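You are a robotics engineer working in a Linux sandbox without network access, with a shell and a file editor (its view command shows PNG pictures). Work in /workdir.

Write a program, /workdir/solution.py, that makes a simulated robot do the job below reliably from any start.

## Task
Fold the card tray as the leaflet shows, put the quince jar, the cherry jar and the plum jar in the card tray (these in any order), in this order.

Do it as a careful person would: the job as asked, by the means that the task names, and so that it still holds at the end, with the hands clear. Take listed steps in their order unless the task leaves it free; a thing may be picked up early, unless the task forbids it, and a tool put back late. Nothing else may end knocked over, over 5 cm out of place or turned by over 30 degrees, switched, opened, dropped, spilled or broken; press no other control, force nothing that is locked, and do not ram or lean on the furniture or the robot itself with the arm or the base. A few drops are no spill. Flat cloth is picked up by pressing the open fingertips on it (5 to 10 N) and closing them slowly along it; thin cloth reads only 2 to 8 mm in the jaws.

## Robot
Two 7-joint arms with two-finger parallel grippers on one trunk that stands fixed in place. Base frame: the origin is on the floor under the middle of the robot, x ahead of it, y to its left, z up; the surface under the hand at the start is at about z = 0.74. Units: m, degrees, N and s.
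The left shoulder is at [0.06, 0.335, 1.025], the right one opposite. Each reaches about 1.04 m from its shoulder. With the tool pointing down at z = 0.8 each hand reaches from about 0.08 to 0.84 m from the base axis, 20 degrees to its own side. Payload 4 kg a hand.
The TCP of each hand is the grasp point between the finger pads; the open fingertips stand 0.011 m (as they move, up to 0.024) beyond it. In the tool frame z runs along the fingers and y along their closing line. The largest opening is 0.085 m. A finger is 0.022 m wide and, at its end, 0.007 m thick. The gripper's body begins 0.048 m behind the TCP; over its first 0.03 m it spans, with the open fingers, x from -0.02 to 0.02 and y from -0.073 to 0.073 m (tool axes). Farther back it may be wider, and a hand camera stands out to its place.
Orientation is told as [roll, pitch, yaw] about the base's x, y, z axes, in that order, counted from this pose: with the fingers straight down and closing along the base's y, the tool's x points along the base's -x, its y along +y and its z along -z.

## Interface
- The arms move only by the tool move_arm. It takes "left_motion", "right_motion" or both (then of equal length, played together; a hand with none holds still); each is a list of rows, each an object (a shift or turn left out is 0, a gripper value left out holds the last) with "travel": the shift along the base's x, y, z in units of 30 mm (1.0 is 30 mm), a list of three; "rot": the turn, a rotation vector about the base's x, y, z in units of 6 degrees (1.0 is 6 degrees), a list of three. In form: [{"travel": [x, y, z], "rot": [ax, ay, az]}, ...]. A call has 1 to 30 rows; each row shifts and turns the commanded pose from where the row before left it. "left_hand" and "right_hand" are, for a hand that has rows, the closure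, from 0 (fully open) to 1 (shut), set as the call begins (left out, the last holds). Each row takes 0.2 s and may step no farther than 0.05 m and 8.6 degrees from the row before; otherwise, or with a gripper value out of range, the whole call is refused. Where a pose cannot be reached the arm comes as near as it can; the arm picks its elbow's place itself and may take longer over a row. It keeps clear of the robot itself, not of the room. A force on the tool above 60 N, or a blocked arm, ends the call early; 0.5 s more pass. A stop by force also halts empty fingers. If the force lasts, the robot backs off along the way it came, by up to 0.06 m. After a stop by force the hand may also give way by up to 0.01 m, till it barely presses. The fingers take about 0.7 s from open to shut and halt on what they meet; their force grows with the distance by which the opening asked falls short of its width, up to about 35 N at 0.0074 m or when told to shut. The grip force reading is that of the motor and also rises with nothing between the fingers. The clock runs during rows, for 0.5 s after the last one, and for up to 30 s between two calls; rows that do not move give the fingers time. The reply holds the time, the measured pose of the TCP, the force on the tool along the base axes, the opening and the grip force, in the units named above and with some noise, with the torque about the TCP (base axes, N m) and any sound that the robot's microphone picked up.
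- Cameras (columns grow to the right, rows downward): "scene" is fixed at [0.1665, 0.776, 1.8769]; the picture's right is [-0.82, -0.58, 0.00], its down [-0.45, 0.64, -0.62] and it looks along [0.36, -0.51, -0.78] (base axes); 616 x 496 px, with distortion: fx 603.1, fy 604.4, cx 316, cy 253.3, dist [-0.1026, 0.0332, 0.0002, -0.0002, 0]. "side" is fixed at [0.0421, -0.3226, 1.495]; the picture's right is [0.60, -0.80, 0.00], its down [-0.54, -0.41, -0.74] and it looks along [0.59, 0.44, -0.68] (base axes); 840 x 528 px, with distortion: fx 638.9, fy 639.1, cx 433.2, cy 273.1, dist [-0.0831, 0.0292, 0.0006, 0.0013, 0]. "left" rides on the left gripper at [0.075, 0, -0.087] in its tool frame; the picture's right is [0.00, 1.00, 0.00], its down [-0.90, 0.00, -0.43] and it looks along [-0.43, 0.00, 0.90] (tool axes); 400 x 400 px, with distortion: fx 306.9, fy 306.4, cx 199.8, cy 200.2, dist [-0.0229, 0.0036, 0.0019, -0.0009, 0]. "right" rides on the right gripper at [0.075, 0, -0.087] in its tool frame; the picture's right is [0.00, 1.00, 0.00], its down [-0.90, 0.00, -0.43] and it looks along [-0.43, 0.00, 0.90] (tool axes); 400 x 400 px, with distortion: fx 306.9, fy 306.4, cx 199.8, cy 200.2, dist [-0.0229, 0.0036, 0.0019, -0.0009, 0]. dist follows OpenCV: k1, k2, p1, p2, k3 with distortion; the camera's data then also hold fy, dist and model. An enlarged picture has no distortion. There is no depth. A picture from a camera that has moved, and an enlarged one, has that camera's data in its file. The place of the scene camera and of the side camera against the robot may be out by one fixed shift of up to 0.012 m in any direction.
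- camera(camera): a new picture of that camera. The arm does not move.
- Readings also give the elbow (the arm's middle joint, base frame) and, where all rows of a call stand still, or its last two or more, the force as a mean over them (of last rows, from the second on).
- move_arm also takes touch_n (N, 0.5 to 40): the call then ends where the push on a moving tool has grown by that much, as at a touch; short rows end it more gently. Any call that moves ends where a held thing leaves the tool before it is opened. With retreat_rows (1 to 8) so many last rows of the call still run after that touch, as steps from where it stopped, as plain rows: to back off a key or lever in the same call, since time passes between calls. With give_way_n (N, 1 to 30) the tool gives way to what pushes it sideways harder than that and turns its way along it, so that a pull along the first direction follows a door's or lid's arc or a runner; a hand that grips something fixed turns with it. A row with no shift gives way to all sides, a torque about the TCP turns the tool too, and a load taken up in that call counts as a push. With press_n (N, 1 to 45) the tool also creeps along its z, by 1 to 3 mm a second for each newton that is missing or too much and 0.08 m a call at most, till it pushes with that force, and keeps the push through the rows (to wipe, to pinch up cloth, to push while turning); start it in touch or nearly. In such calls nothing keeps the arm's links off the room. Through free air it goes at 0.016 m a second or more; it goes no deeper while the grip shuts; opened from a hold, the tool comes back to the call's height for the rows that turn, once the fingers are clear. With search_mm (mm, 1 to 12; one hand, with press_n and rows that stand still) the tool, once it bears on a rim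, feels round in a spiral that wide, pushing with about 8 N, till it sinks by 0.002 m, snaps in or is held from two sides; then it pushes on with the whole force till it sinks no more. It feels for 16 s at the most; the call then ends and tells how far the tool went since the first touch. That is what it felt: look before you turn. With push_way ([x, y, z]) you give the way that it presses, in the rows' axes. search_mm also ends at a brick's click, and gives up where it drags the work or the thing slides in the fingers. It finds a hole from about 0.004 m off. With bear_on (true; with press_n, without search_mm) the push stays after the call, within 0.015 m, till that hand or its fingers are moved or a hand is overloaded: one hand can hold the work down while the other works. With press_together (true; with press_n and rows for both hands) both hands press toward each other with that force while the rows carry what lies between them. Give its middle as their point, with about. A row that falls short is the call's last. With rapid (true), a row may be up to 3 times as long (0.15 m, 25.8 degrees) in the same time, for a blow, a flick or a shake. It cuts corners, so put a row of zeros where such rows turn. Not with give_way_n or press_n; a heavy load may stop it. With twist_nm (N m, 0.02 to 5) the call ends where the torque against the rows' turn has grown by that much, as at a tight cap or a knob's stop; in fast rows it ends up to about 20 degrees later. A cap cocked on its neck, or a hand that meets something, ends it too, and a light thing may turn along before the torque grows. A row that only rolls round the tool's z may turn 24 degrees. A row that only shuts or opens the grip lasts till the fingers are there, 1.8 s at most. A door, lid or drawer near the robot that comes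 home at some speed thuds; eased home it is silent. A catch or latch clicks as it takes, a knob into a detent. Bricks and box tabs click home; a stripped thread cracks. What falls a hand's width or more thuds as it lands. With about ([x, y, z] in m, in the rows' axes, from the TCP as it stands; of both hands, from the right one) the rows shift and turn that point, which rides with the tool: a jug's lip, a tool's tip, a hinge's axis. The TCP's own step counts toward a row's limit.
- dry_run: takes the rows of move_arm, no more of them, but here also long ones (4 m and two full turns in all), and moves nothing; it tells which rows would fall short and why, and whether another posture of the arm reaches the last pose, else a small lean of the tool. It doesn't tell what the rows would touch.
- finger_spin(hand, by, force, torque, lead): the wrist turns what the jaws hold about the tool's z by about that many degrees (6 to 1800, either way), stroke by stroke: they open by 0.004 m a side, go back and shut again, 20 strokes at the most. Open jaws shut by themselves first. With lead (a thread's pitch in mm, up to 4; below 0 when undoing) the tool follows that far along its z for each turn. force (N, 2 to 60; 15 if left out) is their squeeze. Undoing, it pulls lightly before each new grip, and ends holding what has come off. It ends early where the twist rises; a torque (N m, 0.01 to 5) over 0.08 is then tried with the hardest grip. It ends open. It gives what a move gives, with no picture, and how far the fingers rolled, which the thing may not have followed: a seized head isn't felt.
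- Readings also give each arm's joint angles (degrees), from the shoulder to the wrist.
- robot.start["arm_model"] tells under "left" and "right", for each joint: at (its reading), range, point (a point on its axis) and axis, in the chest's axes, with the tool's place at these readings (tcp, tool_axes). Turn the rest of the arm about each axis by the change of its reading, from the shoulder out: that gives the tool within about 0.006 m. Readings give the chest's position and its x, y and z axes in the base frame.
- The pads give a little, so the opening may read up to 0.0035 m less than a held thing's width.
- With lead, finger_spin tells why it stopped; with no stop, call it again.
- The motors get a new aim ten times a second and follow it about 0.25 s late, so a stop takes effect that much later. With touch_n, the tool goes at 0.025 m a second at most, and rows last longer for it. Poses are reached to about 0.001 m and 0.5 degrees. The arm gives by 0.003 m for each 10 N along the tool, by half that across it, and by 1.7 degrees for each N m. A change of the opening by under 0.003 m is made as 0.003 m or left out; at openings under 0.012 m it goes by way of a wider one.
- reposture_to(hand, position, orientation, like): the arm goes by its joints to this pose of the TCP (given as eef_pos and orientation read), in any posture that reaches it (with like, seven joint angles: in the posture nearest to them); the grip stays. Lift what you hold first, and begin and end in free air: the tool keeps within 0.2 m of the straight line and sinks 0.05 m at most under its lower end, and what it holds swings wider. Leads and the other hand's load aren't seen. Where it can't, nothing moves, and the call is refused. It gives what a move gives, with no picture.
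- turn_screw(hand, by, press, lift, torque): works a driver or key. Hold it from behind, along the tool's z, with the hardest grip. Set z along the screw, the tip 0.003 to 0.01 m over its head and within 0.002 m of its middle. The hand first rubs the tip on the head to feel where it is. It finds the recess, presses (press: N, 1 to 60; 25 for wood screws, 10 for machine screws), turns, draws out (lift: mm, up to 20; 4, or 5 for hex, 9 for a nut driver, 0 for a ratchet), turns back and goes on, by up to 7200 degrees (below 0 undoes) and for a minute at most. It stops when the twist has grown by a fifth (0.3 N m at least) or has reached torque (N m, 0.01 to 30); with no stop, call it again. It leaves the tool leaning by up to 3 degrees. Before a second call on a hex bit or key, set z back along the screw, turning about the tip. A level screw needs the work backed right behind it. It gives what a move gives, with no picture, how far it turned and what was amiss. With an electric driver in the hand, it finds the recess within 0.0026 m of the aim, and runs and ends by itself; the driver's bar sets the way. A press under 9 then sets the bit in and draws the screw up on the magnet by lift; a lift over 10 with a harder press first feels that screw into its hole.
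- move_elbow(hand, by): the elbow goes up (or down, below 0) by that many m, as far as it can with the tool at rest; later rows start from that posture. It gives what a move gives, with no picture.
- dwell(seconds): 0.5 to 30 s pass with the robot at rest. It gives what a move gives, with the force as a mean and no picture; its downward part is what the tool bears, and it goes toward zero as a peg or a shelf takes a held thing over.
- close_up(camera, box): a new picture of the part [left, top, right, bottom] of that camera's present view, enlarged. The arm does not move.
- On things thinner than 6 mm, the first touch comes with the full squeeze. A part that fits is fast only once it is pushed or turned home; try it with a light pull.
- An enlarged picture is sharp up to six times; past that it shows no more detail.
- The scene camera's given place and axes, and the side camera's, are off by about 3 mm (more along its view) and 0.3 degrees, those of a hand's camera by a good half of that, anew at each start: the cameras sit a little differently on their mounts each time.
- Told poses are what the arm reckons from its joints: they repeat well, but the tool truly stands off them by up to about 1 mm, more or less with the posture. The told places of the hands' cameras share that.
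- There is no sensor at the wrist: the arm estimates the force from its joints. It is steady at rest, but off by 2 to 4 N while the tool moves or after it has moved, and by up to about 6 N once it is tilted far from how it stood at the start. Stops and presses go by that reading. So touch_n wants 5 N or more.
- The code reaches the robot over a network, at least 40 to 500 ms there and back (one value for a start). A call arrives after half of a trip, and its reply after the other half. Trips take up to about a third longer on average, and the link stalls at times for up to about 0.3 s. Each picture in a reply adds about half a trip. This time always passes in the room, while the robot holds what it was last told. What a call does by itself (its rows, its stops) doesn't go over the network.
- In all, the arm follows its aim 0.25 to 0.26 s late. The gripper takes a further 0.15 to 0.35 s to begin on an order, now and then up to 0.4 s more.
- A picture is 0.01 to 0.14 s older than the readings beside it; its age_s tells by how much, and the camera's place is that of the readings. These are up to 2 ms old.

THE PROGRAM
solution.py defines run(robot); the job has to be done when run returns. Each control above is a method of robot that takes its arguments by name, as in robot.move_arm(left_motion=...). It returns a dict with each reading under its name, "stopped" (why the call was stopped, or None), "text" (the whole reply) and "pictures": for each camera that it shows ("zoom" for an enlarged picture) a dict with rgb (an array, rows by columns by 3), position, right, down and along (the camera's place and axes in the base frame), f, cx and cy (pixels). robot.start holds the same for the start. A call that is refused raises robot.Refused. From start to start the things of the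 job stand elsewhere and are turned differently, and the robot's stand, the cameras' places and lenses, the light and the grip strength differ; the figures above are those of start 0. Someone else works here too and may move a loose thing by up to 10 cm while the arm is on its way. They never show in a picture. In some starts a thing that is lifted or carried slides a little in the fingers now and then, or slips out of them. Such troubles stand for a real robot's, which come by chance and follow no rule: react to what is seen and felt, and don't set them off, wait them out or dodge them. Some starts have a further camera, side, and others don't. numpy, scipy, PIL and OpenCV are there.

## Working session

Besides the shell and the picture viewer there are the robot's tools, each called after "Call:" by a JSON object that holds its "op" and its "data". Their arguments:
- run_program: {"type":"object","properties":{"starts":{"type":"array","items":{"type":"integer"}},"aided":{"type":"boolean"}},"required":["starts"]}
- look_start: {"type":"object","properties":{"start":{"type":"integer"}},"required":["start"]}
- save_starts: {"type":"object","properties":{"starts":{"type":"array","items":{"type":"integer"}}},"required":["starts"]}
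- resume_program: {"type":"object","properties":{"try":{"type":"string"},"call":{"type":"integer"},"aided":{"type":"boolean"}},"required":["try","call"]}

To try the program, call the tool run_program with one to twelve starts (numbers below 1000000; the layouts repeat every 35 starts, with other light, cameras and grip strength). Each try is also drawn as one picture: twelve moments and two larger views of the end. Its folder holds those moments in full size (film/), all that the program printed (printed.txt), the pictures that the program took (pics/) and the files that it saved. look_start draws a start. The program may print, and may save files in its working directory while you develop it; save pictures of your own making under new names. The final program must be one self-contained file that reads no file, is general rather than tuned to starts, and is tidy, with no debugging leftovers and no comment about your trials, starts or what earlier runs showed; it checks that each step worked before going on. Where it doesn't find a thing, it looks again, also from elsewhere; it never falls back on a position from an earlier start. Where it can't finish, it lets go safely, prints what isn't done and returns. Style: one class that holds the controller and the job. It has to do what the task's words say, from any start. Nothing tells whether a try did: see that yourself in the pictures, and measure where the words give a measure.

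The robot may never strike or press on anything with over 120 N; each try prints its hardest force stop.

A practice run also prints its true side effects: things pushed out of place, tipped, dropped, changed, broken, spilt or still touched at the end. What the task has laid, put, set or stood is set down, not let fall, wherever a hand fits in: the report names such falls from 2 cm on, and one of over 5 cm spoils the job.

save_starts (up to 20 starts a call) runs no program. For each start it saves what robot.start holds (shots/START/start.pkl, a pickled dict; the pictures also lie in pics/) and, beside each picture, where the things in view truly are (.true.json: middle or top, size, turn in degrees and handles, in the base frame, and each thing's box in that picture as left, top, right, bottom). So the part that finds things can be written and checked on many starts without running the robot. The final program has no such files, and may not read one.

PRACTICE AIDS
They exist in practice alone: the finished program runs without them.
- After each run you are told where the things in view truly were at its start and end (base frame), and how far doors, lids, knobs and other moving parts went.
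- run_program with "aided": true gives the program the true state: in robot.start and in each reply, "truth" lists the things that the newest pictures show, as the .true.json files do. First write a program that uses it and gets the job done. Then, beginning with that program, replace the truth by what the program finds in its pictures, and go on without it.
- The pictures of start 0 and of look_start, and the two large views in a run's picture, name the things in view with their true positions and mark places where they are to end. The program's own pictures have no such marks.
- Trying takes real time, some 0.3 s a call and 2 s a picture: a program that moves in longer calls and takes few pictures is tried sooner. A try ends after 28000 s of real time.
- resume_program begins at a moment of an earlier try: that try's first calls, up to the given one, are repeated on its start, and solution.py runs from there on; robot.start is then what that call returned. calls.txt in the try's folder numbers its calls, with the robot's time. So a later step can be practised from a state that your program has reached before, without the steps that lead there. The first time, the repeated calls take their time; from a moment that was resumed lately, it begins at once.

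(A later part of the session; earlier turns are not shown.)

```bash
cd /workdir && cat src/30_vision.py
```

```text
    # ------------------------------------------------------------------ pictures

    def snap(self, hand):
        """A picture of the hand's camera, undistorted, with its colours as log ratios to the table's."""
        picture = self.listen(self.robot.camera(camera=hand))["pictures"][hand]
        lens = np.array([[picture["f"], 0, picture["cx"]], [0, picture.get("fy", picture["f"]), picture["cy"]], [0, 0, 1]])
        rgb = np.asarray(picture["rgb"], np.float32)
        maps = cv2.initUndistortRectifyMap(lens, np.array(picture.get("dist", np.zeros(5))), None, lens,
                                           rgb.shape[1::-1], cv2.CV_32FC1)
        rgb = cv2.remap(rgb, *maps, cv2.INTER_LINEAR, borderMode=cv2.BORDER_REPLICATE)
        red, green, blue = np.moveaxis(np.log(cv2.GaussianBlur(rgb, (0, 0), 0.7) + 2), -1, 0)
        colour = np.dstack([green - red, blue - green, green])
        wood = (colour[..., 1] < -0.28) & (abs(colour[..., 0] + 0.1) < 0.2) & (green > 3.8)
        if wood.mean() > 0.03:
            self.table_colour[hand] = np.median(colour[wood], axis=0)
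        colour -= self.table_colour.get(hand, [-0.12, -0.43, 5.0])
        greyness = ndimage.uniform_filter(colour[..., 1] - 0.3 * np.maximum(colour[..., 0], 0), 3)
        known = (greyness < 0.2) & (colour[..., 0] > -0.3)
        return {"hand": hand, "lens": lens, "colour": colour,
                "position": np.array(picture["position"]) * 1000 - TABLE_TOP,
                "axes": np.array([picture["right"], picture["down"], picture["along"]]),
                "card": np.clip((colour[..., 0] - 0.12) / 0.3, 0, 1).astype(np.float32),
                "known": ndimage.minimum_filter(known, 3).astype(np.float32)}

    def without_jars(self, view):
        """This view with nothing known behind the jars."""
        known = view["known"].copy()
        for name, place in self.jars.items():
            rim = place + (JAR_RADIUS + (30 if name in self.fallen else 4)) * np.transpose(cos_sin(np.arange(0, 360, 30)))
            outline = self.project(view, np.array([[*point, height] for point in rim for height in (0, JAR_HEIGHT)]))
            cv2.fillConvexPoly(known, cv2.convexHull(np.clip(outline, -9999, 9999).astype(np.int32)), 0)
        return {**view, "known": known}

    @staticmethod
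    def camera(view, state):
        """The camera's place and axes, corrected for how it sits on its mount."""
        mount = np.array([state["mount", view["hand"], index] for index in range(6)])
        axes = Rotation.from_rotvec(mount[3:], degrees=True).as_matrix() @ view["axes"]
        return view["position"] + mount[:3] @ view["axes"], axes

    def project(self, view, points):
        position, axes = self.camera(view, self.state)
        rays = (points - position) @ axes.T @ view["lens"].T
        return rays[..., :2] / np.maximum(rays[..., 2:], 1)

    def top_view(self, view, image, height=0.0, grid=MAP):
        """An image of this view, redrawn on a level grid of places at that height."""
        pixels = self.project(view, np.dstack([grid, np.full(grid.shape[:2], height)]))
        return cv2.remap(image.astype(np.float32), pixels.astype(np.float32), None, cv2.INTER_LINEAR)

    @staticmethod
    def unhidden(view):
        """Where the hand's own shut fingers leave the picture free."""
        down, right = np.indices(view["card"].shape) / len(view["card"])
        return (down < 0.55) | ((down < 0.73) & (abs(right - 0.5) > 0.16))

    # ------------------------------------------------------------------ the model of the blank

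    @staticmethod
    def blank_panels():
        """Each panel's flat outline, its cut edges, and its hinges from the outermost inward."""
        panels = []

        def add(outline, cuts, hinges, mirror):
            rim = np.array(outline, float)
            strips = []
            for index in cuts:
                start, end = rim[index], rim[(index + 1) % len(rim)]
                marks = np.linspace(start, end, int(np.linalg.norm(end - start) / 15) + 2)
                for a, b in zip(marks, marks[1:]):
                    strips.append([[*a, -1], [*b, -1], [*b, 1], [*a, 1]])
            slab = np.array([[*corner, face] for corner in rim for face in (-1, 1)])
            thickness = [1, 1, CARD / 2]
            panels.append({"slab": slab * thickness, "strips": np.reshape(strips, (-1, 4, 3)) * thickness,
                           "low": rim.min(0), "high": rim.max(0), "hinges": hinges, "mirror": (*mirror, 1, 1)})

        def band(half, start, end, taper=0.0):
            return [(half, start), (half - taper, end), (taper - half, end), (-half, start)]

        add(band(WALL_CREASE, -OUTER_CREASE, OUTER_CREASE), [], [], (1, 1))
        for across in (NEAR, FAR):
            wall, edge = (0, WALL_CREASE, ("wall", across)), WALL_CREASE + WALL_HEIGHT
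            add([(edge, -EAR_CREASE), (edge, EAR_CREASE), (WALL_CREASE, EAR_CREASE), (WALL_CREASE, -EAR_CREASE)],
                [0], [wall], (across, 1))
            for hand, side in SIDE.items():
                add(EAR_OUTLINE, range(4), [(1, EAR_CREASE, ("ear", hand, across)), wall], (across, side))
        for hand, side in SIDE.items():
            chain = [(1, INNER_CREASE, ("inner", hand)), (1, TOP_CREASE, ("top", hand)), (1, OUTER_CREASE, ("outer", hand))]
            add(band(67.5, OUTER_CREASE, TOP_CREASE), [0, 2], chain[2:], (1, side))
            add(band(63.7, TOP_CREASE, INNER_CREASE), [0, 2], chain[1:], (1, side))
            add(band(63.7, INNER_CREASE, FLAP_END, 2.7), [0, 1, 2], chain, (1, side))
        return panels

    def place_panels(self, state):
        """For each panel the matrix that takes its flat coordinates to the table's."""
        floor = np.eye(4)
        floor[:3, :3], floor[:3, 3] = turn("z", state["yaw"]), (state["x"], state["y"], CARD / 2)
        matrices = []
        for panel in self.panels:
            matrix = np.eye(4)
            for axis, crease, name in panel["hinges"]:
                c, s = cos_sin(state[name])
                hinge = np.eye(4)
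                hinge[axis, [axis, 2, 3]], hinge[2, [axis, 2, 3]] = (c, -s, crease * (1 - c)), (s, c, -crease * s)
                matrix = hinge @ matrix
            matrices.append(floor * panel["mirror"] @ matrix)
        return matrices

    def visible_strips(self, view, state):
        """For each panel, which pieces of its brown cut edges this view sees."""
        matrices = self.place_panels(state)
        inverses = np.linalg.inv(matrices)
        eyes = inverses @ np.r_[self.camera(view, state)[0], 1]
        low, high = (np.array([panel[key] for panel in self.panels])[:, None] for key in ("low", "high"))
        shown = []
        for index, panel in enumerate(self.panels):
            middles, run = panel["strips"].mean(1), panel["strips"][:, 1] - panel["strips"][:, 0]
            facing = np.cross(eyes[index, :3] - middles, run)[:, 2] > 0
            points = np.c_[middles, np.ones(len(middles))] @ np.swapaxes(inverses @ matrices[index], 1, 2)
            sight = eyes[:, None] - points
            share = -points[..., 2:3] / (sight[..., 2:3] + 1e-9)
            hits = points[..., :2] + share * sight[..., :2]
            hidden = ((hits > low) & (hits < high) & (share > 0.003) & (share < 1)).all(-1)
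            shown.append(facing & ~np.delete(hidden, index, 0).any(0))
        return shown

    def draw(self, view, state, shown, shrink):
        """How much of each pixel of the shrunk picture the card's green faces would cover."""
        position, axes = self.camera(view, state)
        size = np.array(view["card"].shape) // shrink
        canvas = np.zeros(size * 3, np.uint8)
        strips = []
        for panel, matrix, seen in zip(self.panels, self.place_panels(state), shown):
            points = np.vstack([panel["slab"], panel["strips"][seen].reshape(-1, 3)])
            rays = (points @ matrix[:3, :3].T + matrix[:3, 3] - position) @ axes.T @ view["lens"].T
            pixels = (rays[:, :2] / np.maximum(rays[:, 2:], 20) + 0.5) * 3 / shrink - 0.5
            pixels = np.round(pixels * 16).astype(np.int32)
            cv2.fillConvexPoly(canvas, cv2.convexHull(pixels[:len(panel["slab"])]), 255, shift=4)
            strips.extend(pixels[len(panel["slab"]):].reshape(-1, 4, 2))
        for strip in strips:
            cv2.fillConvexPoly(canvas, strip, 0, shift=4)
        return cv2.resize(canvas, size[::-1], interpolation=cv2.INTER_AREA).astype(np.float32) / 255

    def mismatch(self, views, state, shrink, shown=None):
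        """The blurred differences between model and pictures, as one vector."""
        parts = []
        for index, view in enumerate(views):
            if shrink not in view:
                view[shrink] = [cv2.resize(image, None, fx=1 / shrink, fy=1 / shrink, interpolation=cv2.INTER_AREA)
                                for image in (view["known"], view["known"] * view["card"])]
            known, card = view[shrink]
            drawn = self.draw(view, state, shown[index] if shown else self.visible_strips(view, state), shrink)
            parts.append(cv2.GaussianBlur(drawn * known - card, (0, 0), 1.3)[::2, ::2].ravel() * 2.5)
        return np.concatenate(parts)

    def scan(self, views, name, values, shrink=2):
        """Set one number of the state to the best of these values; without evidence it stays."""
        values = np.r_[self.state[name], values]
        costs = np.array([np.sum(self.mismatch(views, {**self.state, name: value}, shrink) ** 2) for value in values])
        self.state[name] = values[np.argmin(costs + 0.2 * abs(values - values[0]))]

    def refine(self, views, spreads, shrinks=(4, 2, 1)):
        """Fit the named numbers of the state to the pictures, each held by its expected spread."""
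        names = list(spreads)
        units = np.array([0.25 if name == "yaw" or (name[0] == "mount" and name[2] > 2) else 1.2 for name in names])
        weights = 1 / np.array([spreads[name] for name in names], float) ** 2
        expected = np.array([self.state[name] for name in names])
        values = expected.copy()

        def state_at(numbers):
            return {**self.state, **dict(zip(names, numbers))}

        for shrink in shrinks:
            steps = units * shrink
            for _ in range(8):
                shown = [self.visible_strips(view, state_at(values)) for view in views]
                error = self.mismatch(views, state_at(values), shrink, shown)
                slopes = np.array([self.mismatch(views, state_at(values + change), shrink, shown) - error
                                   for change in np.diag(steps)]) / steps[:, None]
                change = -np.linalg.solve(slopes @ slopes.T + np.diag(weights), slopes @ error + weights * (values - expected))
                trials = [values + change * share for share in (0, 0.5, 1, 2, 4)]
                costs = [np.sum(self.mismatch(views, state_at(trial), shrink, shown) ** 2)
                         + weights @ (trial - expected) ** 2 for trial in trials]
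                values, last = trials[np.argmin(costs)], values
                if np.max(abs(values - last) / steps) < 0.25:
                    break
        self.state = state_at(values)

    def misfit(self, views):
        """The area in which model and pictures clearly disagree, as a share of the model's."""
        covered = wrong = 0.0
        for view in views:
            drawn = self.draw(view, self.state, self.visible_strips(view, self.state), 1)
            differ = (abs(drawn - view["card"]) * view["known"] > 0.6) & (ndimage.maximum_filter(drawn, 61) > 0)
            covered += (drawn * view["known"]).sum()
            wrong += ndimage.binary_opening(differ, np.ones((3, 3))).sum()
        return wrong / covered if covered > 3000 else 1.0

    def locate_blank(self, views):
        """Search the whole table for the blank, in the shape that it is known to have."""
        evidence = sum(self.top_view(view, (2 * view["card"] - 1) * view["known"]) for view in views)
        evidence = np.clip(evidence, -1, 1)[::3, ::3]
        best = -np.inf
        for yaw in range(-60, 61, 3):
            outline = np.zeros((101, 101), np.float32)
            for panel, matrix in zip(self.panels, self.place_panels({**self.state, "x": 0, "y": 0, "yaw": yaw})):
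                corners = (panel["slab"] @ matrix[:3, :3].T + matrix[:3, 3])[:, 1::-1] / (3 * MAP_CELL) + 50
                cv2.fillConvexPoly(outline, cv2.convexHull(np.round(corners).astype(np.int32)), 1)
            score = cv2.filter2D(evidence, -1, outline, borderType=cv2.BORDER_CONSTANT)
            if score.max() > best:
                best = score.max()
                x, y = MAP[::3, ::3][np.unravel_index(score.argmax(), score.shape)]
                found = {"x": x, "y": y, "yaw": float(yaw)}
        self.state.update(found)

    def free_creases(self):
        """The creases that no locked end holds square."""
        return [name for name in self.state if name[0] in CREASES
                and not (self.locked if name[0] == "wall" else name[1] in self.locked)]

    def fit_tray(self, views, changed=None):
        """Update the tray's place and creases; changed maps the creases just worked to their ranges.

        If that leaves a misfit, the other bent creases are searched too, and then the whole table.
        """
        views = [self.without_jars(view) for view in views]
        before, changed, place = dict(self.state), changed or {}, {"x": 20, "y": 20, "yaw": 5}
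        bent = {name: (max(before[name] - 28, 0), before[name] + 28) for name in self.free_creases() if abs(before[name]) > 5}
        fits = []
        for ranges, lost in ((changed, False), ({**bent, **changed}, False), (changed, True), ({**bent, **changed}, True)):
            self.state = dict(before)
            if lost:
                self.locate_blank(views)
            for sweep in range(2):
                if sweep or lost:
                    self.refine(views, place, (4,))
                for name, (low, high) in ranges.items():
                    self.scan(views, name, np.arange(low, high + 1, 4.0))
            self.refine(views, {**place, **dict.fromkeys(bent, 4), **dict.fromkeys(ranges, 12)})
            fits.append((self.misfit(views), self.state))
            if fits[-1][0] < 0.004:
                break
        misfit, state = min(fits, key=lambda fit: fit[0])
        self.state = state if misfit < 0.02 else before
        return misfit < 0.02

    # ------------------------------------------------------------------ jars and table

    def spot_jar(self, name, views):
        """Where the round lid of this jar shows best, at the height of a standing jar."""
        reach = int(LID_RADIUS * 1.4 / MAP_CELL)
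        radius = np.hypot(*np.mgrid[-reach:reach + 1, -reach:reach + 1]) * MAP_CELL
        disc = np.clip((LID_RADIUS - radius) / MAP_CELL + 0.5, 0, 1)
        ring = np.clip((LID_RADIUS * 1.35 - radius) / MAP_CELL, 0, 1) - disc
        kernel = (disc / disc.sum() - 0.6 * ring / ring.sum()).astype(np.float32)
        sightings = []
        for view in views:
            tinted = self.tinted(name, view)
            if tinted.sum() < 200:
                continue
            brightness = view["colour"][..., 2]
            lid = tinted * np.clip((brightness - np.percentile(brightness[tinted], 75)) / 0.15 + 2, 0, 1)
            score = cv2.GaussianBlur(cv2.filter2D(self.top_view(view, lid, JAR_HEIGHT), -1, kernel), (0, 0), 1)
            if score.max() > 0.7:
                peak = np.maximum(score - (score.max() - 0.06), 0)
                sightings.append((score.max(), np.tensordot(peak, MAP, 2) / peak.sum()))
        return max(sightings, key=lambda sighting: sighting[0])[1] if sightings else None

    def lid_at(self, hand, place):
        """Whether a new picture shows a lid at this place; it may lie in the hand's shadow."""
        view = self.snap(hand)
        offsets = np.moveaxis(np.mgrid[-22:23:2, -22:23:2], 0, -1)
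        tinted = (view["colour"][..., 0] < -0.12) | (view["colour"][..., 1] > 0.6)
        cover = self.top_view(view, tinted, JAR_HEIGHT, place + offsets)
        return cover[np.linalg.norm(offsets, axis=-1) < 22].mean() > 0.78

    @staticmethod
    def tinted(name, view):
        """The pixels that have this jar's colour."""
        green, blue = view["colour"][..., 0], view["colour"][..., 1]
        tests = {"quince": (green < -0.2) & (blue < 0.1), "cherry": (green < -0.45) & (blue >= 0.1) & (blue < 0.7),
                 "plum": (green < 0.02) & (blue > 0.65)}
        return ndimage.binary_opening(tests[name], np.ones((5, 5)))

    def note_jars(self, views):
        """Note the places of the jars that these views show; returns their names."""
        found = {name: place for name in JARS if (place := self.spot_jar(name, views)) is not None}
        self.jars.update(found)
        self.fallen -= set(found)
        return set(found)

    def note_fallen(self, name, views):
        """Note roughly where the colour of a jar that shows no upright lid lies on the table."""
        evidence = sum(self.top_view(view, self.tinted(name, view), JAR_RADIUS) for view in views)
        evidence = ndimage.gaussian_filter(evidence * (self.bare & (self.clearance > 10)), 8)
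        if evidence.max() < 0.15:
            return False
        self.jars[name] = MAP[np.unravel_index(evidence.argmax(), evidence.shape)]
        self.fallen.add(name)
        return True

    def match_fallen(self, view, place):
        """The best match for a lying jar near this place, as (score, bearing of its lid, its middle)."""
        offsets = np.moveaxis(np.mgrid[-90:91, -90:91], 0, -1)
        green, blue = view["colour"][..., 0], view["colour"][..., 1]
        strength = self.top_view(view, np.hypot(green, blue) * (green < 0.08), 38, place + offsets)
        strength = np.minimum(strength / max(np.percentile(strength[40:-40, 40:-40], 96), 0.3), 1)
        matches = []
        for heading in range(0, 360, 4):
            along, across = np.moveaxis(self.in_frame(offsets[32:-32, 32:-32], np.array([0, 0, heading])), -1, 0)
            kernel = np.zeros(along.shape, np.float32)
            for weight, (low, high), (inner, outer) in LYING_PATTERN:
                band = (along > low) & (along < high) & (abs(across) >= inner) & (abs(across) < outer)
                kernel[band] += weight / band.sum()
            score = cv2.filter2D(strength, -1, kernel, borderType=cv2.BORDER_CONSTANT)[40:-40, 40:-40]
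            matches.append((score.max(), heading, place + offsets[40:-40, 40:-40][np.unravel_index(score.argmax(), score.shape)]))
        return max(matches, key=lambda match: match[0])

    def map_table(self, views):
        """Find the table's front edge, its bare top, and how far each place is from tall things."""
        bare, seen = np.zeros((2, *MAP.shape[:2]), bool)
        edges = []
        for view in views:
            wood = (abs(view["colour"][..., 0]) < 0.14) & (view["colour"][..., 1] < 0.15)
            wood = ndimage.binary_opening(self.top_view(view, ndimage.median_filter(wood, 3)) > 0.5, np.ones((5, 5)))
            free = self.top_view(view, self.unhidden(view)) > 0.99
            bare, seen = bare | wood, seen | free
            fronts = np.argmax(wood, axis=0)
            fronts = MAP[fronts[wood.any(0) & free[np.maximum(fronts - 4, 0), np.arange(len(fronts))]], 0, 0]
            fronts = fronts[fronts < view["position"][0] - 30]
            if len(fronts) > 50:
                edges.append(np.percentile(fronts, 25) - MAP_CELL)
        if len(edges) < 2:
            return False
        self.table_edge = np.median(edges)
        loose = self.on_blank(MAP, self.frame(), 15)
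        for place in self.jars.values():
            loose |= np.linalg.norm(MAP - place, axis=-1) < 2 * JAR_RADIUS
        self.bare = bare | loose
        tall = seen & ~self.bare & (MAP[..., 0] > self.table_edge + 10)
        tall = ndimage.binary_opening(tall, np.ones((15, 15)))
        self.clearance = ndimage.distance_transform_edt(~tall) * MAP_CELL
        return True

    def room_at(self, places):
        """The distance from these places to the nearest tall thing or side of the table."""
        cells = np.clip(np.round((places[..., :2] - MAP[0, 0]) / MAP_CELL), 0, np.array(MAP.shape[:2]) - 1).astype(int)
        return self.clearance[cells[..., 0], cells[..., 1]]

    def frame(self):
        return np.array([self.state["x"], self.state["y"], self.state["yaw"]])

    @staticmethod
    def in_frame(places, frame):
        """Places as distances (across, along) from the middle of a tray that lies so."""
        return (places - frame[:2]) @ turn("z", frame[2])[:2, :2]

    def on_blank(self, places, frame, margin):
        across, along = np.moveaxis(abs(self.in_frame(places, frame)) - margin, -1, 0)
        return ((across < WALL_CREASE + WALL_HEIGHT) & (along < TOP_CREASE)) | ((across < 68) & (along < FLAP_END))

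    def upright(self, hand, x, y, height, yaw=0.0):
        """The shut hand pointing down at a place of the base frame, turned to its roomy side."""
        return self.tip_at((x, y, height), turn("z", SIDE[hand] * yaw) @ TOOL_DOWN)

    def survey(self):
        """Look the table over from above until its edge, the blank and all jars are found."""
        rounds = [[(390, 170, 0), (590, 170, 90), (590, 410, 90)],
                  [(620, 300, 20), (600, 110, 0), (440, 450, 60)],
                  [(450, 280, 30), (470, 170, 90), (640, 520, 70)]]
        views = []
        unsure = dict.fromkeys(self.free_creases(), (0, 104)) if self.calibrated else {}
        self.take_posture()
        for stations in rounds:
            for x, y, yaw in stations:
                self.move({hand: [self.upright(hand, x, side * y, 320, yaw)] for hand, side in SIDE.items()},
                          widths=dict.fromkeys(SIDE, 0))
                views += [self.snap(hand) for hand in SIDE]
            missing = set(JARS) - self.note_jars(views)
            if self.bare is not None:
                missing = {name for name in missing if not self.note_fallen(name, views)}
            if missing and stations is not rounds[-1]:
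                continue
            self.jars = {name: place for name, place in self.jars.items() if name not in missing}
            if self.fit_tray(views, unsure) and (self.bare is not None or self.map_table(views)):
                self.lost = False
                return
        raise RuntimeError("the table's edge or the blank is not to be found")

    def calibrate(self):
        """Learn how the cameras sit on their mounts from views of the flat blank at two turns."""
        views = []
        for across, along, height, yaw in ((-90, 150, 270, 0), (0, 170, 200, 90), (-60, 150, 170, 20)):
            self.move({hand: [self.tool(hand, across, along, height, yaw=yaw)] for hand in SIDE},
                      widths=dict.fromkeys(SIDE, 0))
            views += [self.snap(hand) for hand in SIDE]
        if not self.fit_tray(views):
            raise RuntimeError("the blank is not where it was seen")
        spreads = {("mount", hand, index): 2.0 if index < 3 else 0.2 for hand in SIDE for index in range(6)}
        self.refine([self.without_jars(view) for view in views], {"x": 20, "y": 20, "yaw": 5, **spreads}, (2, 1))
        self.calibrated = True

    def look(self, hand, changed=None):
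        """Fit the tray to views of this hand's end of it, with further views if they don't match."""
        views = []
        self.rise(hand)
        for stations in (((0, 140, 220, 90), (-70, 180, 270, 0)), ((-30, 250, 310, 45), (-130, 140, 310, 0))):
            for across, along, height, yaw in stations:
                self.go(hand, self.tool(hand, across, along, height, yaw=yaw), width=0)
                views.append(self.snap(hand))
            standing = self.note_jars(views)
            if self.fit_tray(views, changed):
                if self.holds and np.any(abs(self.frame() - self.held_at) > [12, 12, 6]):
                    raise RuntimeError("the tray has moved from under the hand that holds it")
                self.settle(hand)
                return standing
        raise RuntimeError("the tray is not where it was, or not in the shape it should have")
```

```bash
cd /workdir && cat src/40_fold.py
```

```text
    # ------------------------------------------------------------------ working on the tray

    def tool(self, hand, across, along, height, lean=0.0, yaw=0.0, width=0.0, offset=0.0):
        """The pose with the fingertips at this place of the tray; the wrist leans to the hand's end."""
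        side, axes = SIDE[hand], turn("z", self.state["yaw"])
        point = axes @ [across, side * along, height] + [self.state["x"], self.state["y"], 0]
        return self.tip_at(point, axes @ turn("x", -side * lean) @ turn("z", side * yaw) @ TOOL_DOWN, width, side * offset)

    def pushing(self, hand, pose, across=0.0, along=0.0, down=0.0, width=0.0):
        """The command for pushing from this pose with a force given in the tray's axes."""
        return self.loaded(hand, pose, turn("z", self.state["yaw"]) @ [across, SIDE[hand] * along, -down], width)

    def expect(self, **angles):
        """Note the angles at which all creases of these kinds should now stand."""
        self.state.update({name: float(angles[name[0]]) for name in self.state if name[0] in angles})

    def rise(self, *hands, height=150.0):
        """Let go of any hold slowly and lift these hands straight up, clear of tray and jars."""
        for hand in hands:
            if hand in self.holds:
                position, rotation = self.holds.pop(hand)
                self.go(hand, (position, rotation), (position + [0, 0, 25], rotation), step=5)
            position, rotation = self.aim[hand]
            missing = height - (position + rotation[:, 2] * self.finger_length(0))[2]
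            if missing > 1:
                self.go(hand, (position + [0, 0, missing], rotation), step=30)

    def stand_by(self, hand):
        self.rise(hand)
        self.go(hand, self.tool(hand, -40, 220, 170), width=0)

    def hold(self, hand, across, along, lean, height=CARD, force=35.0):
        """Pin the card to the table with the shut fingers."""
        def spot(above):
            return self.tool(hand, across, along, height + above + 7 * cos_sin(lean)[1], lean)

        self.rise(hand)
        self.go(hand, spot(140 - height), spot(90 - height), width=0)
        self.settle(hand)
        if self.go(hand, spot(8), step=8, touch=10):
            raise RuntimeError("something is in the way of the hand that is to hold the card")
        self.holds[hand], self.held_at = spot(0), self.frame()
        self.go(hand, spot(0), self.pushing(hand, spot(0), down=force), step=5, pause=1)
        if self.force(hand)[2] < force / 2:
            raise RuntimeError("the hand that is to hold the card has not met it")

    def hold_floor(self, hand):
        """Hold the tray by its floor, so that the other hand can work at its own end."""
        if hand not in self.holds:
            self.stand_by(OTHER[hand])
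            self.hold(hand, 0, 35, 10)

    def work_frame(self):
        """Where the blank is folded: square to the table's edge, and within reach of both hands."""
        return np.array([self.table_edge + WORK_FROM_EDGE, WORK_ASIDE, 0.0])

    def notch(self, hand, frame, gap=0.0):
        """Where this hand's fingertips fit into a corner between end flap and ear; the two lie diagonally."""
        across = SIDE[hand] * np.copysign(63.7 + 12.7 + gap, self.state["yaw"])
        return turn("z", frame[2])[:2, :2] @ [across, SIDE[hand] * (181.5 + 12.7 + gap)] + frame[:2]

    def slide_blank(self):
        """Catch the flat blank by two opposite corners and slide it to where it is folded."""
        start, goal = self.frame(), self.work_frame()

        def corners(share, height, gap, down=0.0):
            frame = start + (goal - start) * share
            return {hand: self.loaded(hand, self.upright(hand, *self.notch(hand, frame, gap), height, 45 + side * frame[2]),
                                      (0, 0, -down)) for hand, side in SIDE.items()}

        def follow(stations, **options):
            return self.move({hand: [station[hand] for station in stations] for hand in SIDE}, **options)

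        self.rise(*SIDE)
        follow([corners(0, 150, 6), corners(0, 90, 6)], widths=dict.fromkeys(SIDE, 0))
        self.settle(*SIDE)
        if self.misfit([self.without_jars(self.snap(hand)) for hand in SIDE]) > 0.03:
            raise RuntimeError("the blank has been moved")
        if follow([corners(0, 8, 6)], step=8, touch=12):
            raise RuntimeError("something is in the way of the hands that are to slide the blank")
        follow([corners(0, 0, 6, 2), corners(0, 0, 1, 2)], step=4, pause=1)
        count = int(max(np.linalg.norm((goal - start)[:2]) / 8, abs(start[2]) / 2, 2))
        follow([corners(share, 0, 1, 2) for share in np.linspace(0, 1, count)], step=14, pause=1)
        follow([corners(1, 1, 5), corners(1, 15, 6)], step=5)
        self.state.update(zip(("x", "y", "yaw"), goal))
        self.rise(*SIDE)

    def break_wall_crease(self, hand, wall):
        """Give a flat long wall its first bend: pin it, and lever the rest of the blank up by its other edge.

        The finger gets its purchase where that edge overhangs the table, or already stands up.
        """
        helper, side = OTHER[hand], -wall
        self.stand_by(hand)
        self.hold(helper, 100 if wall == FAR else -86, 25, 30)
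        self.look(hand)
        c, s = cos_sin(max(self.state["wall", side], 0))
        run, lift = 2 * WALL_CREASE + WALL_HEIGHT * c, WALL_HEIGHT * s
        radius, rest = np.hypot(run, lift), np.degrees(np.arctan2(lift, run))
        depth, squeeze = (14, 12) if side == NEAR else (lift - 1.5, 8)

        def finger(distance, height):
            return self.tool(hand, side * (distance - WALL_CREASE + 11), 20, height)

        def arc(angle, force=squeeze, gap=0.0):
            c, s = cos_sin(angle + rest)
            raising = 2.2 * min(1, angle / 15)
            pose = finger((radius - 0.5 + gap) * c, radius * s - depth)
            return self.pushing(hand, pose, wall * (force * c + raising * s), 0, force * s - raising * c)

        self.go(hand, finger(run + 7, 130), finger(run + 7, lift + 15))
        if self.go(hand, finger(run + 7, lift - depth), step=5, touch=14):
            raise RuntimeError("the finger did not get past the blank's edge")
        brace = self.pushing(helper, self.holds[helper], side * squeeze * 0.4, 0, 35)
        self.move({hand: [arc(0)], helper: [brace]}, step=4, pause=1)
        self.go(hand, *map(arc, np.r_[np.linspace(0, 15, 11), np.linspace(17, 48, 14), np.linspace(48, 20, 15)]), step=10)
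        self.move({hand: [arc(20, 0, gap=15)], helper: [self.pushing(helper, self.holds[helper], down=20)]}, step=5)
        self.go(hand, finger(run + 20, 130))
        self.rise(helper)
        self.stand_by(helper)
        self.state["wall", wall] = 20.0
        self.look(hand, {("wall", wall): (0, 50), ("wall", side): (0, 60)})

    def raise_wall(self, hand, wall):
        """Push a long wall up and far over, so that it springs back to about upright."""
        rest, most = self.state["wall", wall], 133

        def finger(distance, height, along=20):
            return self.tool(hand, wall * (WALL_CREASE + distance + 11), along, height)

        def push(angle, share=1.0):
            c, s = cos_sin(angle)
            if angle < 90:
                pose = finger(WALL_HEIGHT * c + 1.5 * s, max(4, WALL_HEIGHT * s - 13))
                return self.pushing(hand, pose, -wall * share * 390 / (WALL_HEIGHT * s + 20 * c))
            return self.pushing(hand, finger(50 * c + 1.5 * s, 1.5 + 50 * s), -wall * 7 * s * share, 0, -7 * c * share)

        c, s = cos_sin(rest)
        outside = WALL_HEIGHT * c + 10
        self.go(hand, finger(outside, 130, 140), finger(outside, 130), finger(outside, max(4, WALL_HEIGHT * s - 13)))
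        self.go(hand, *map(push, np.arange(rest, most + 1, (most - rest) / 20)), step=8, pause=16)
        self.go(hand, *(push(angle, (angle - 85) / (most - 85)) for angle in np.linspace(most, 85, 9)),
                finger(14, 52), finger(28, 52), step=6)
        self.go(hand, finger(32, 130), finger(32, 130, 140))
        self.state["wall", wall] = 73.0

    def fold_ear(self, hand, wall):
        """Sweep an ear round with the side of the shut fingers, far past square."""
        def sweep(angle, height=35.0, gap=0.0):
            c, s = cos_sin(angle)
            across = WALL_CREASE - 44 * s + (1.5 + gap) * c + 11 * np.clip(4 * c, -1, 1)
            along = EAR_CREASE + 44 * c + (1.5 + gap) * s + 12.5 * np.clip(4 * s, -1, 1)
            return self.tool(hand, wall * across, along, height)

        rest = max(self.state["ear", hand, wall] - 10, 0)
        gap = 12 + 30 * cos_sin(min(self.state["wall", wall], 90))[0]
        self.go(hand, sweep(rest, 130, gap), sweep(rest, gap=gap))
        self.go(hand, *map(sweep, np.linspace(rest, 142, 18)), step=10, pause=18)
        self.go(hand, *map(sweep, np.linspace(142, 80, 10)), sweep(75, gap=5), sweep(65, gap=12), step=6)
        self.go(hand, sweep(65, 130, 12))
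        self.state["ear", hand, wall] = 74.0

    def curl_flap(self, hand):
        """Bend the flat end flap's last panel up by its tab, so that a finger fits under it."""
        def finger(along, height):
            return self.tool(hand, 34, along + 7, height)

        def arc(angle, force=12.0, down=0.0, gap=0.0):
            c, s = cos_sin(angle)
            raising = 2.2 * min(1, angle / 30)
            pose = finger(190 + (66.5 + gap) * c, (66.5 + gap) * s)
            return self.pushing(hand, pose, 0, -force * c - raising * s, force * s - raising * c + down)

        self.go(hand, finger(268, 130), finger(265, 10))
        self.go(hand, self.pushing(hand, finger(261, 0), down=3), arc(0, down=3), step=4, pause=2)
        self.go(hand, *map(arc, np.linspace(0, 60, 15)), step=7, pause=10)
        self.go(hand, arc(60, 3), arc(40, 0, gap=3), arc(30, 0, gap=20), step=8)
        self.state["inner", hand] = 25.0
        self.look(hand, {("inner", hand): (0, 60)})

    def finger_edge(self, hand, along, height, lean=0.0):
        """The pose with the inner edge of the shut fingertips at this place over the tray's axis."""
        return self.tool(hand, 0, along, height, lean, offset=-7)

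    def behind_flap(self, hand, angle, radius=None, lean=None, gap=0.0):
        """The pose with the fingertips behind the end flap, at this bearing from its root."""
        radius = np.interp(angle, [5, 45, 110], [111, 105, 102]) if radius is None else radius
        lean = np.interp(angle, [40, 110], [35, 5]) if lean is None else lean
        c, s = cos_sin(angle)
        return self.finger_edge(hand, OUTER_CREASE + radius * c + gap, CARD / 2 + radius * s, lean)

    def get_behind_flap(self, hand):
        """Come in low from outside, under the flap's curled end; returns the bearing reached."""
        bearing = max(self.state["outer", hand] - 15, 5)
        along = OUTER_CREASE + 111 * cos_sin(bearing)[0] + 26
        height = CARD / 2 + 111 * cos_sin(bearing)[1]
        self.go(hand, self.finger_edge(hand, along + 5, 150, 20), self.finger_edge(hand, along + 5, height + 25, 35))
        self.go(hand, self.finger_edge(hand, along, height, 35), self.behind_flap(hand, bearing), step=7)
        return bearing

    def raise_flap(self, hand):
        """Swing the end flap up against the ears; it springs back to about half way."""
        bearing = self.get_behind_flap(hand)
        self.go(hand, *(self.behind_flap(hand, angle) for angle in np.linspace(bearing, 116, 20)), step=12, pause=15)
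        self.go(hand, *(self.behind_flap(hand, angle) for angle in np.linspace(116, 60, 11)),
                self.behind_flap(hand, 55, gap=25), step=12)
        self.state["outer", hand] = 48.0
        self.look(hand, {("outer", hand): (0, 80), ("inner", hand): (0, 60)})

    def draw_walls_in(self, hand):
        """Press on both ears at this end and draw them together, which stands the long walls upright."""
        def on_ears(along, height, width=FULL_OPEN):
            return self.tool(hand, 0, along, height, yaw=90, width=width)

        self.rise(hand, height=170)
        self.go(hand, on_ears(100, 170), on_ears(100, 90), width=FULL_OPEN)
        self.settle(hand)
        self.go(hand, on_ears(131, 82), step=15)
        self.go(hand, self.pushing(hand, on_ears(131, 67), down=8, width=FULL_OPEN),
                self.pushing(hand, on_ears(121, 67), along=-2, down=10, width=FULL_OPEN), step=4)
        for width in (72, 60, 50):
            pose = on_ears(121, np.interp(width, [48, FULL_OPEN], [59, 67]), width)
            self.go(hand, self.pushing(hand, pose, down=12, width=width), width=width, pause=2)
        self.go(hand, self.pushing(hand, on_ears(121, 59, 50), down=24, width=50), step=3)
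        self.holds[hand], self.held_at = on_ears(121, 62, 50), self.frame()
        self.expect(wall=90, ear=87)

    def leave_ears(self, hand):
        position, rotation = self.holds.pop(hand)
        self.go(hand, (position, rotation), (position + [0, 0, 12], rotation), step=4)
        self.go(hand, self.tool(hand, 0, 95, 90, yaw=90), self.tool(hand, 0, 95, 170, yaw=90), step=20)

    def break_top_crease(self, hand):
        """Stand the flap up against the ears and bend its narrow top strip over them."""
        bearing = self.get_behind_flap(hand)
        self.go(hand, *(self.behind_flap(hand, angle) for angle in np.linspace(bearing, 90, 11)), step=15)
        self.go(hand, self.behind_flap(hand, 88, 92, 10), self.behind_flap(hand, 86, 80, 5),
                self.behind_flap(hand, 93, 80, 0), step=6, pause=1)
        for angle in np.linspace(15, 62, 5):
            (c, s), force = cos_sin(angle), min(8, angle / 4)
            pose = self.finger_edge(hand, 122.2 - 17.5 * s, 64.4 + 17.5 * c)
            self.go(hand, self.pushing(hand, pose, 0, -force * c, force * s), step=3)
        for along, height, inward, down in ((109, 70, 5, 12), (108, 68, 4, 15), (108, 66.5, 3, 18), (108, 65.8, 1, 24)):
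            pose = self.pushing(hand, self.finger_edge(hand, along, height), 0, -inward, down)
            self.go(hand, pose, step=3, pause=15 * (down > 20))
        self.go(hand, *(self.finger_edge(hand, *place) for place in ((108, 68), (112, 74), (135, 78), (175, 75), (190, 110))),
                step=6)
        self.state.update({("outer", hand): 50.0, ("top", hand): 55.0, ("inner", hand): 27.0})
        self.look(hand, {("outer", hand): (20, 80), ("inner", hand): (0, 80)})

    def roll_end(self, hand):
        """Take the flap between the fingers and pinch it shut low down, so that its tabs reach their slots."""
        def outer_pad(along, height, lean=0.0, width=54.0):
            return self.tool(hand, 0, along, height, lean, width=width, offset=width / 2)

        self.go(hand, outer_pad(205, 150, 30), outer_pad(205, 95, 30), width=54, pause=2)
        self.go(hand, *(outer_pad(*place) for place in ((182, 68, 30), (168, 48, 30), (152, 51, 30), (138, 53, 30), (125, 54, 30),
                                                        (124, 51, 20), (124, 48, 10), (124, 45, 0))), step=8)
        for width, height in ((51, 30), (45, 22), (38, 15), (30, 10), (24, 9), (19, 9), (15, 9), (11, 9), (8, 9)):
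            lean = -4 * (width < 35)
            self.go(hand, outer_pad(125 - 38 * cos_sin(lean)[1], height, lean, width), width=width, step=3, pause=2)
        shut = self.opening(hand) < 14
        for width in (14, 26, 50):
            self.go(hand, outer_pad(127 + 0.2 * width, 9, 0, width), width=width, pause=2)
        self.go(hand, outer_pad(140, 60, 0, 50), outer_pad(150, 150, 0, 50), step=15)
        if shut:
            self.state.update({(part, hand): 90.0 for part in ("outer", "top", "inner")})
        return shut

    def press_end(self, hand):
        """Press on a rolled end, which drives its tabs home, and keep holding the tray there."""
        self.hold(hand, 0, 119, 0, height=66, force=28)
```

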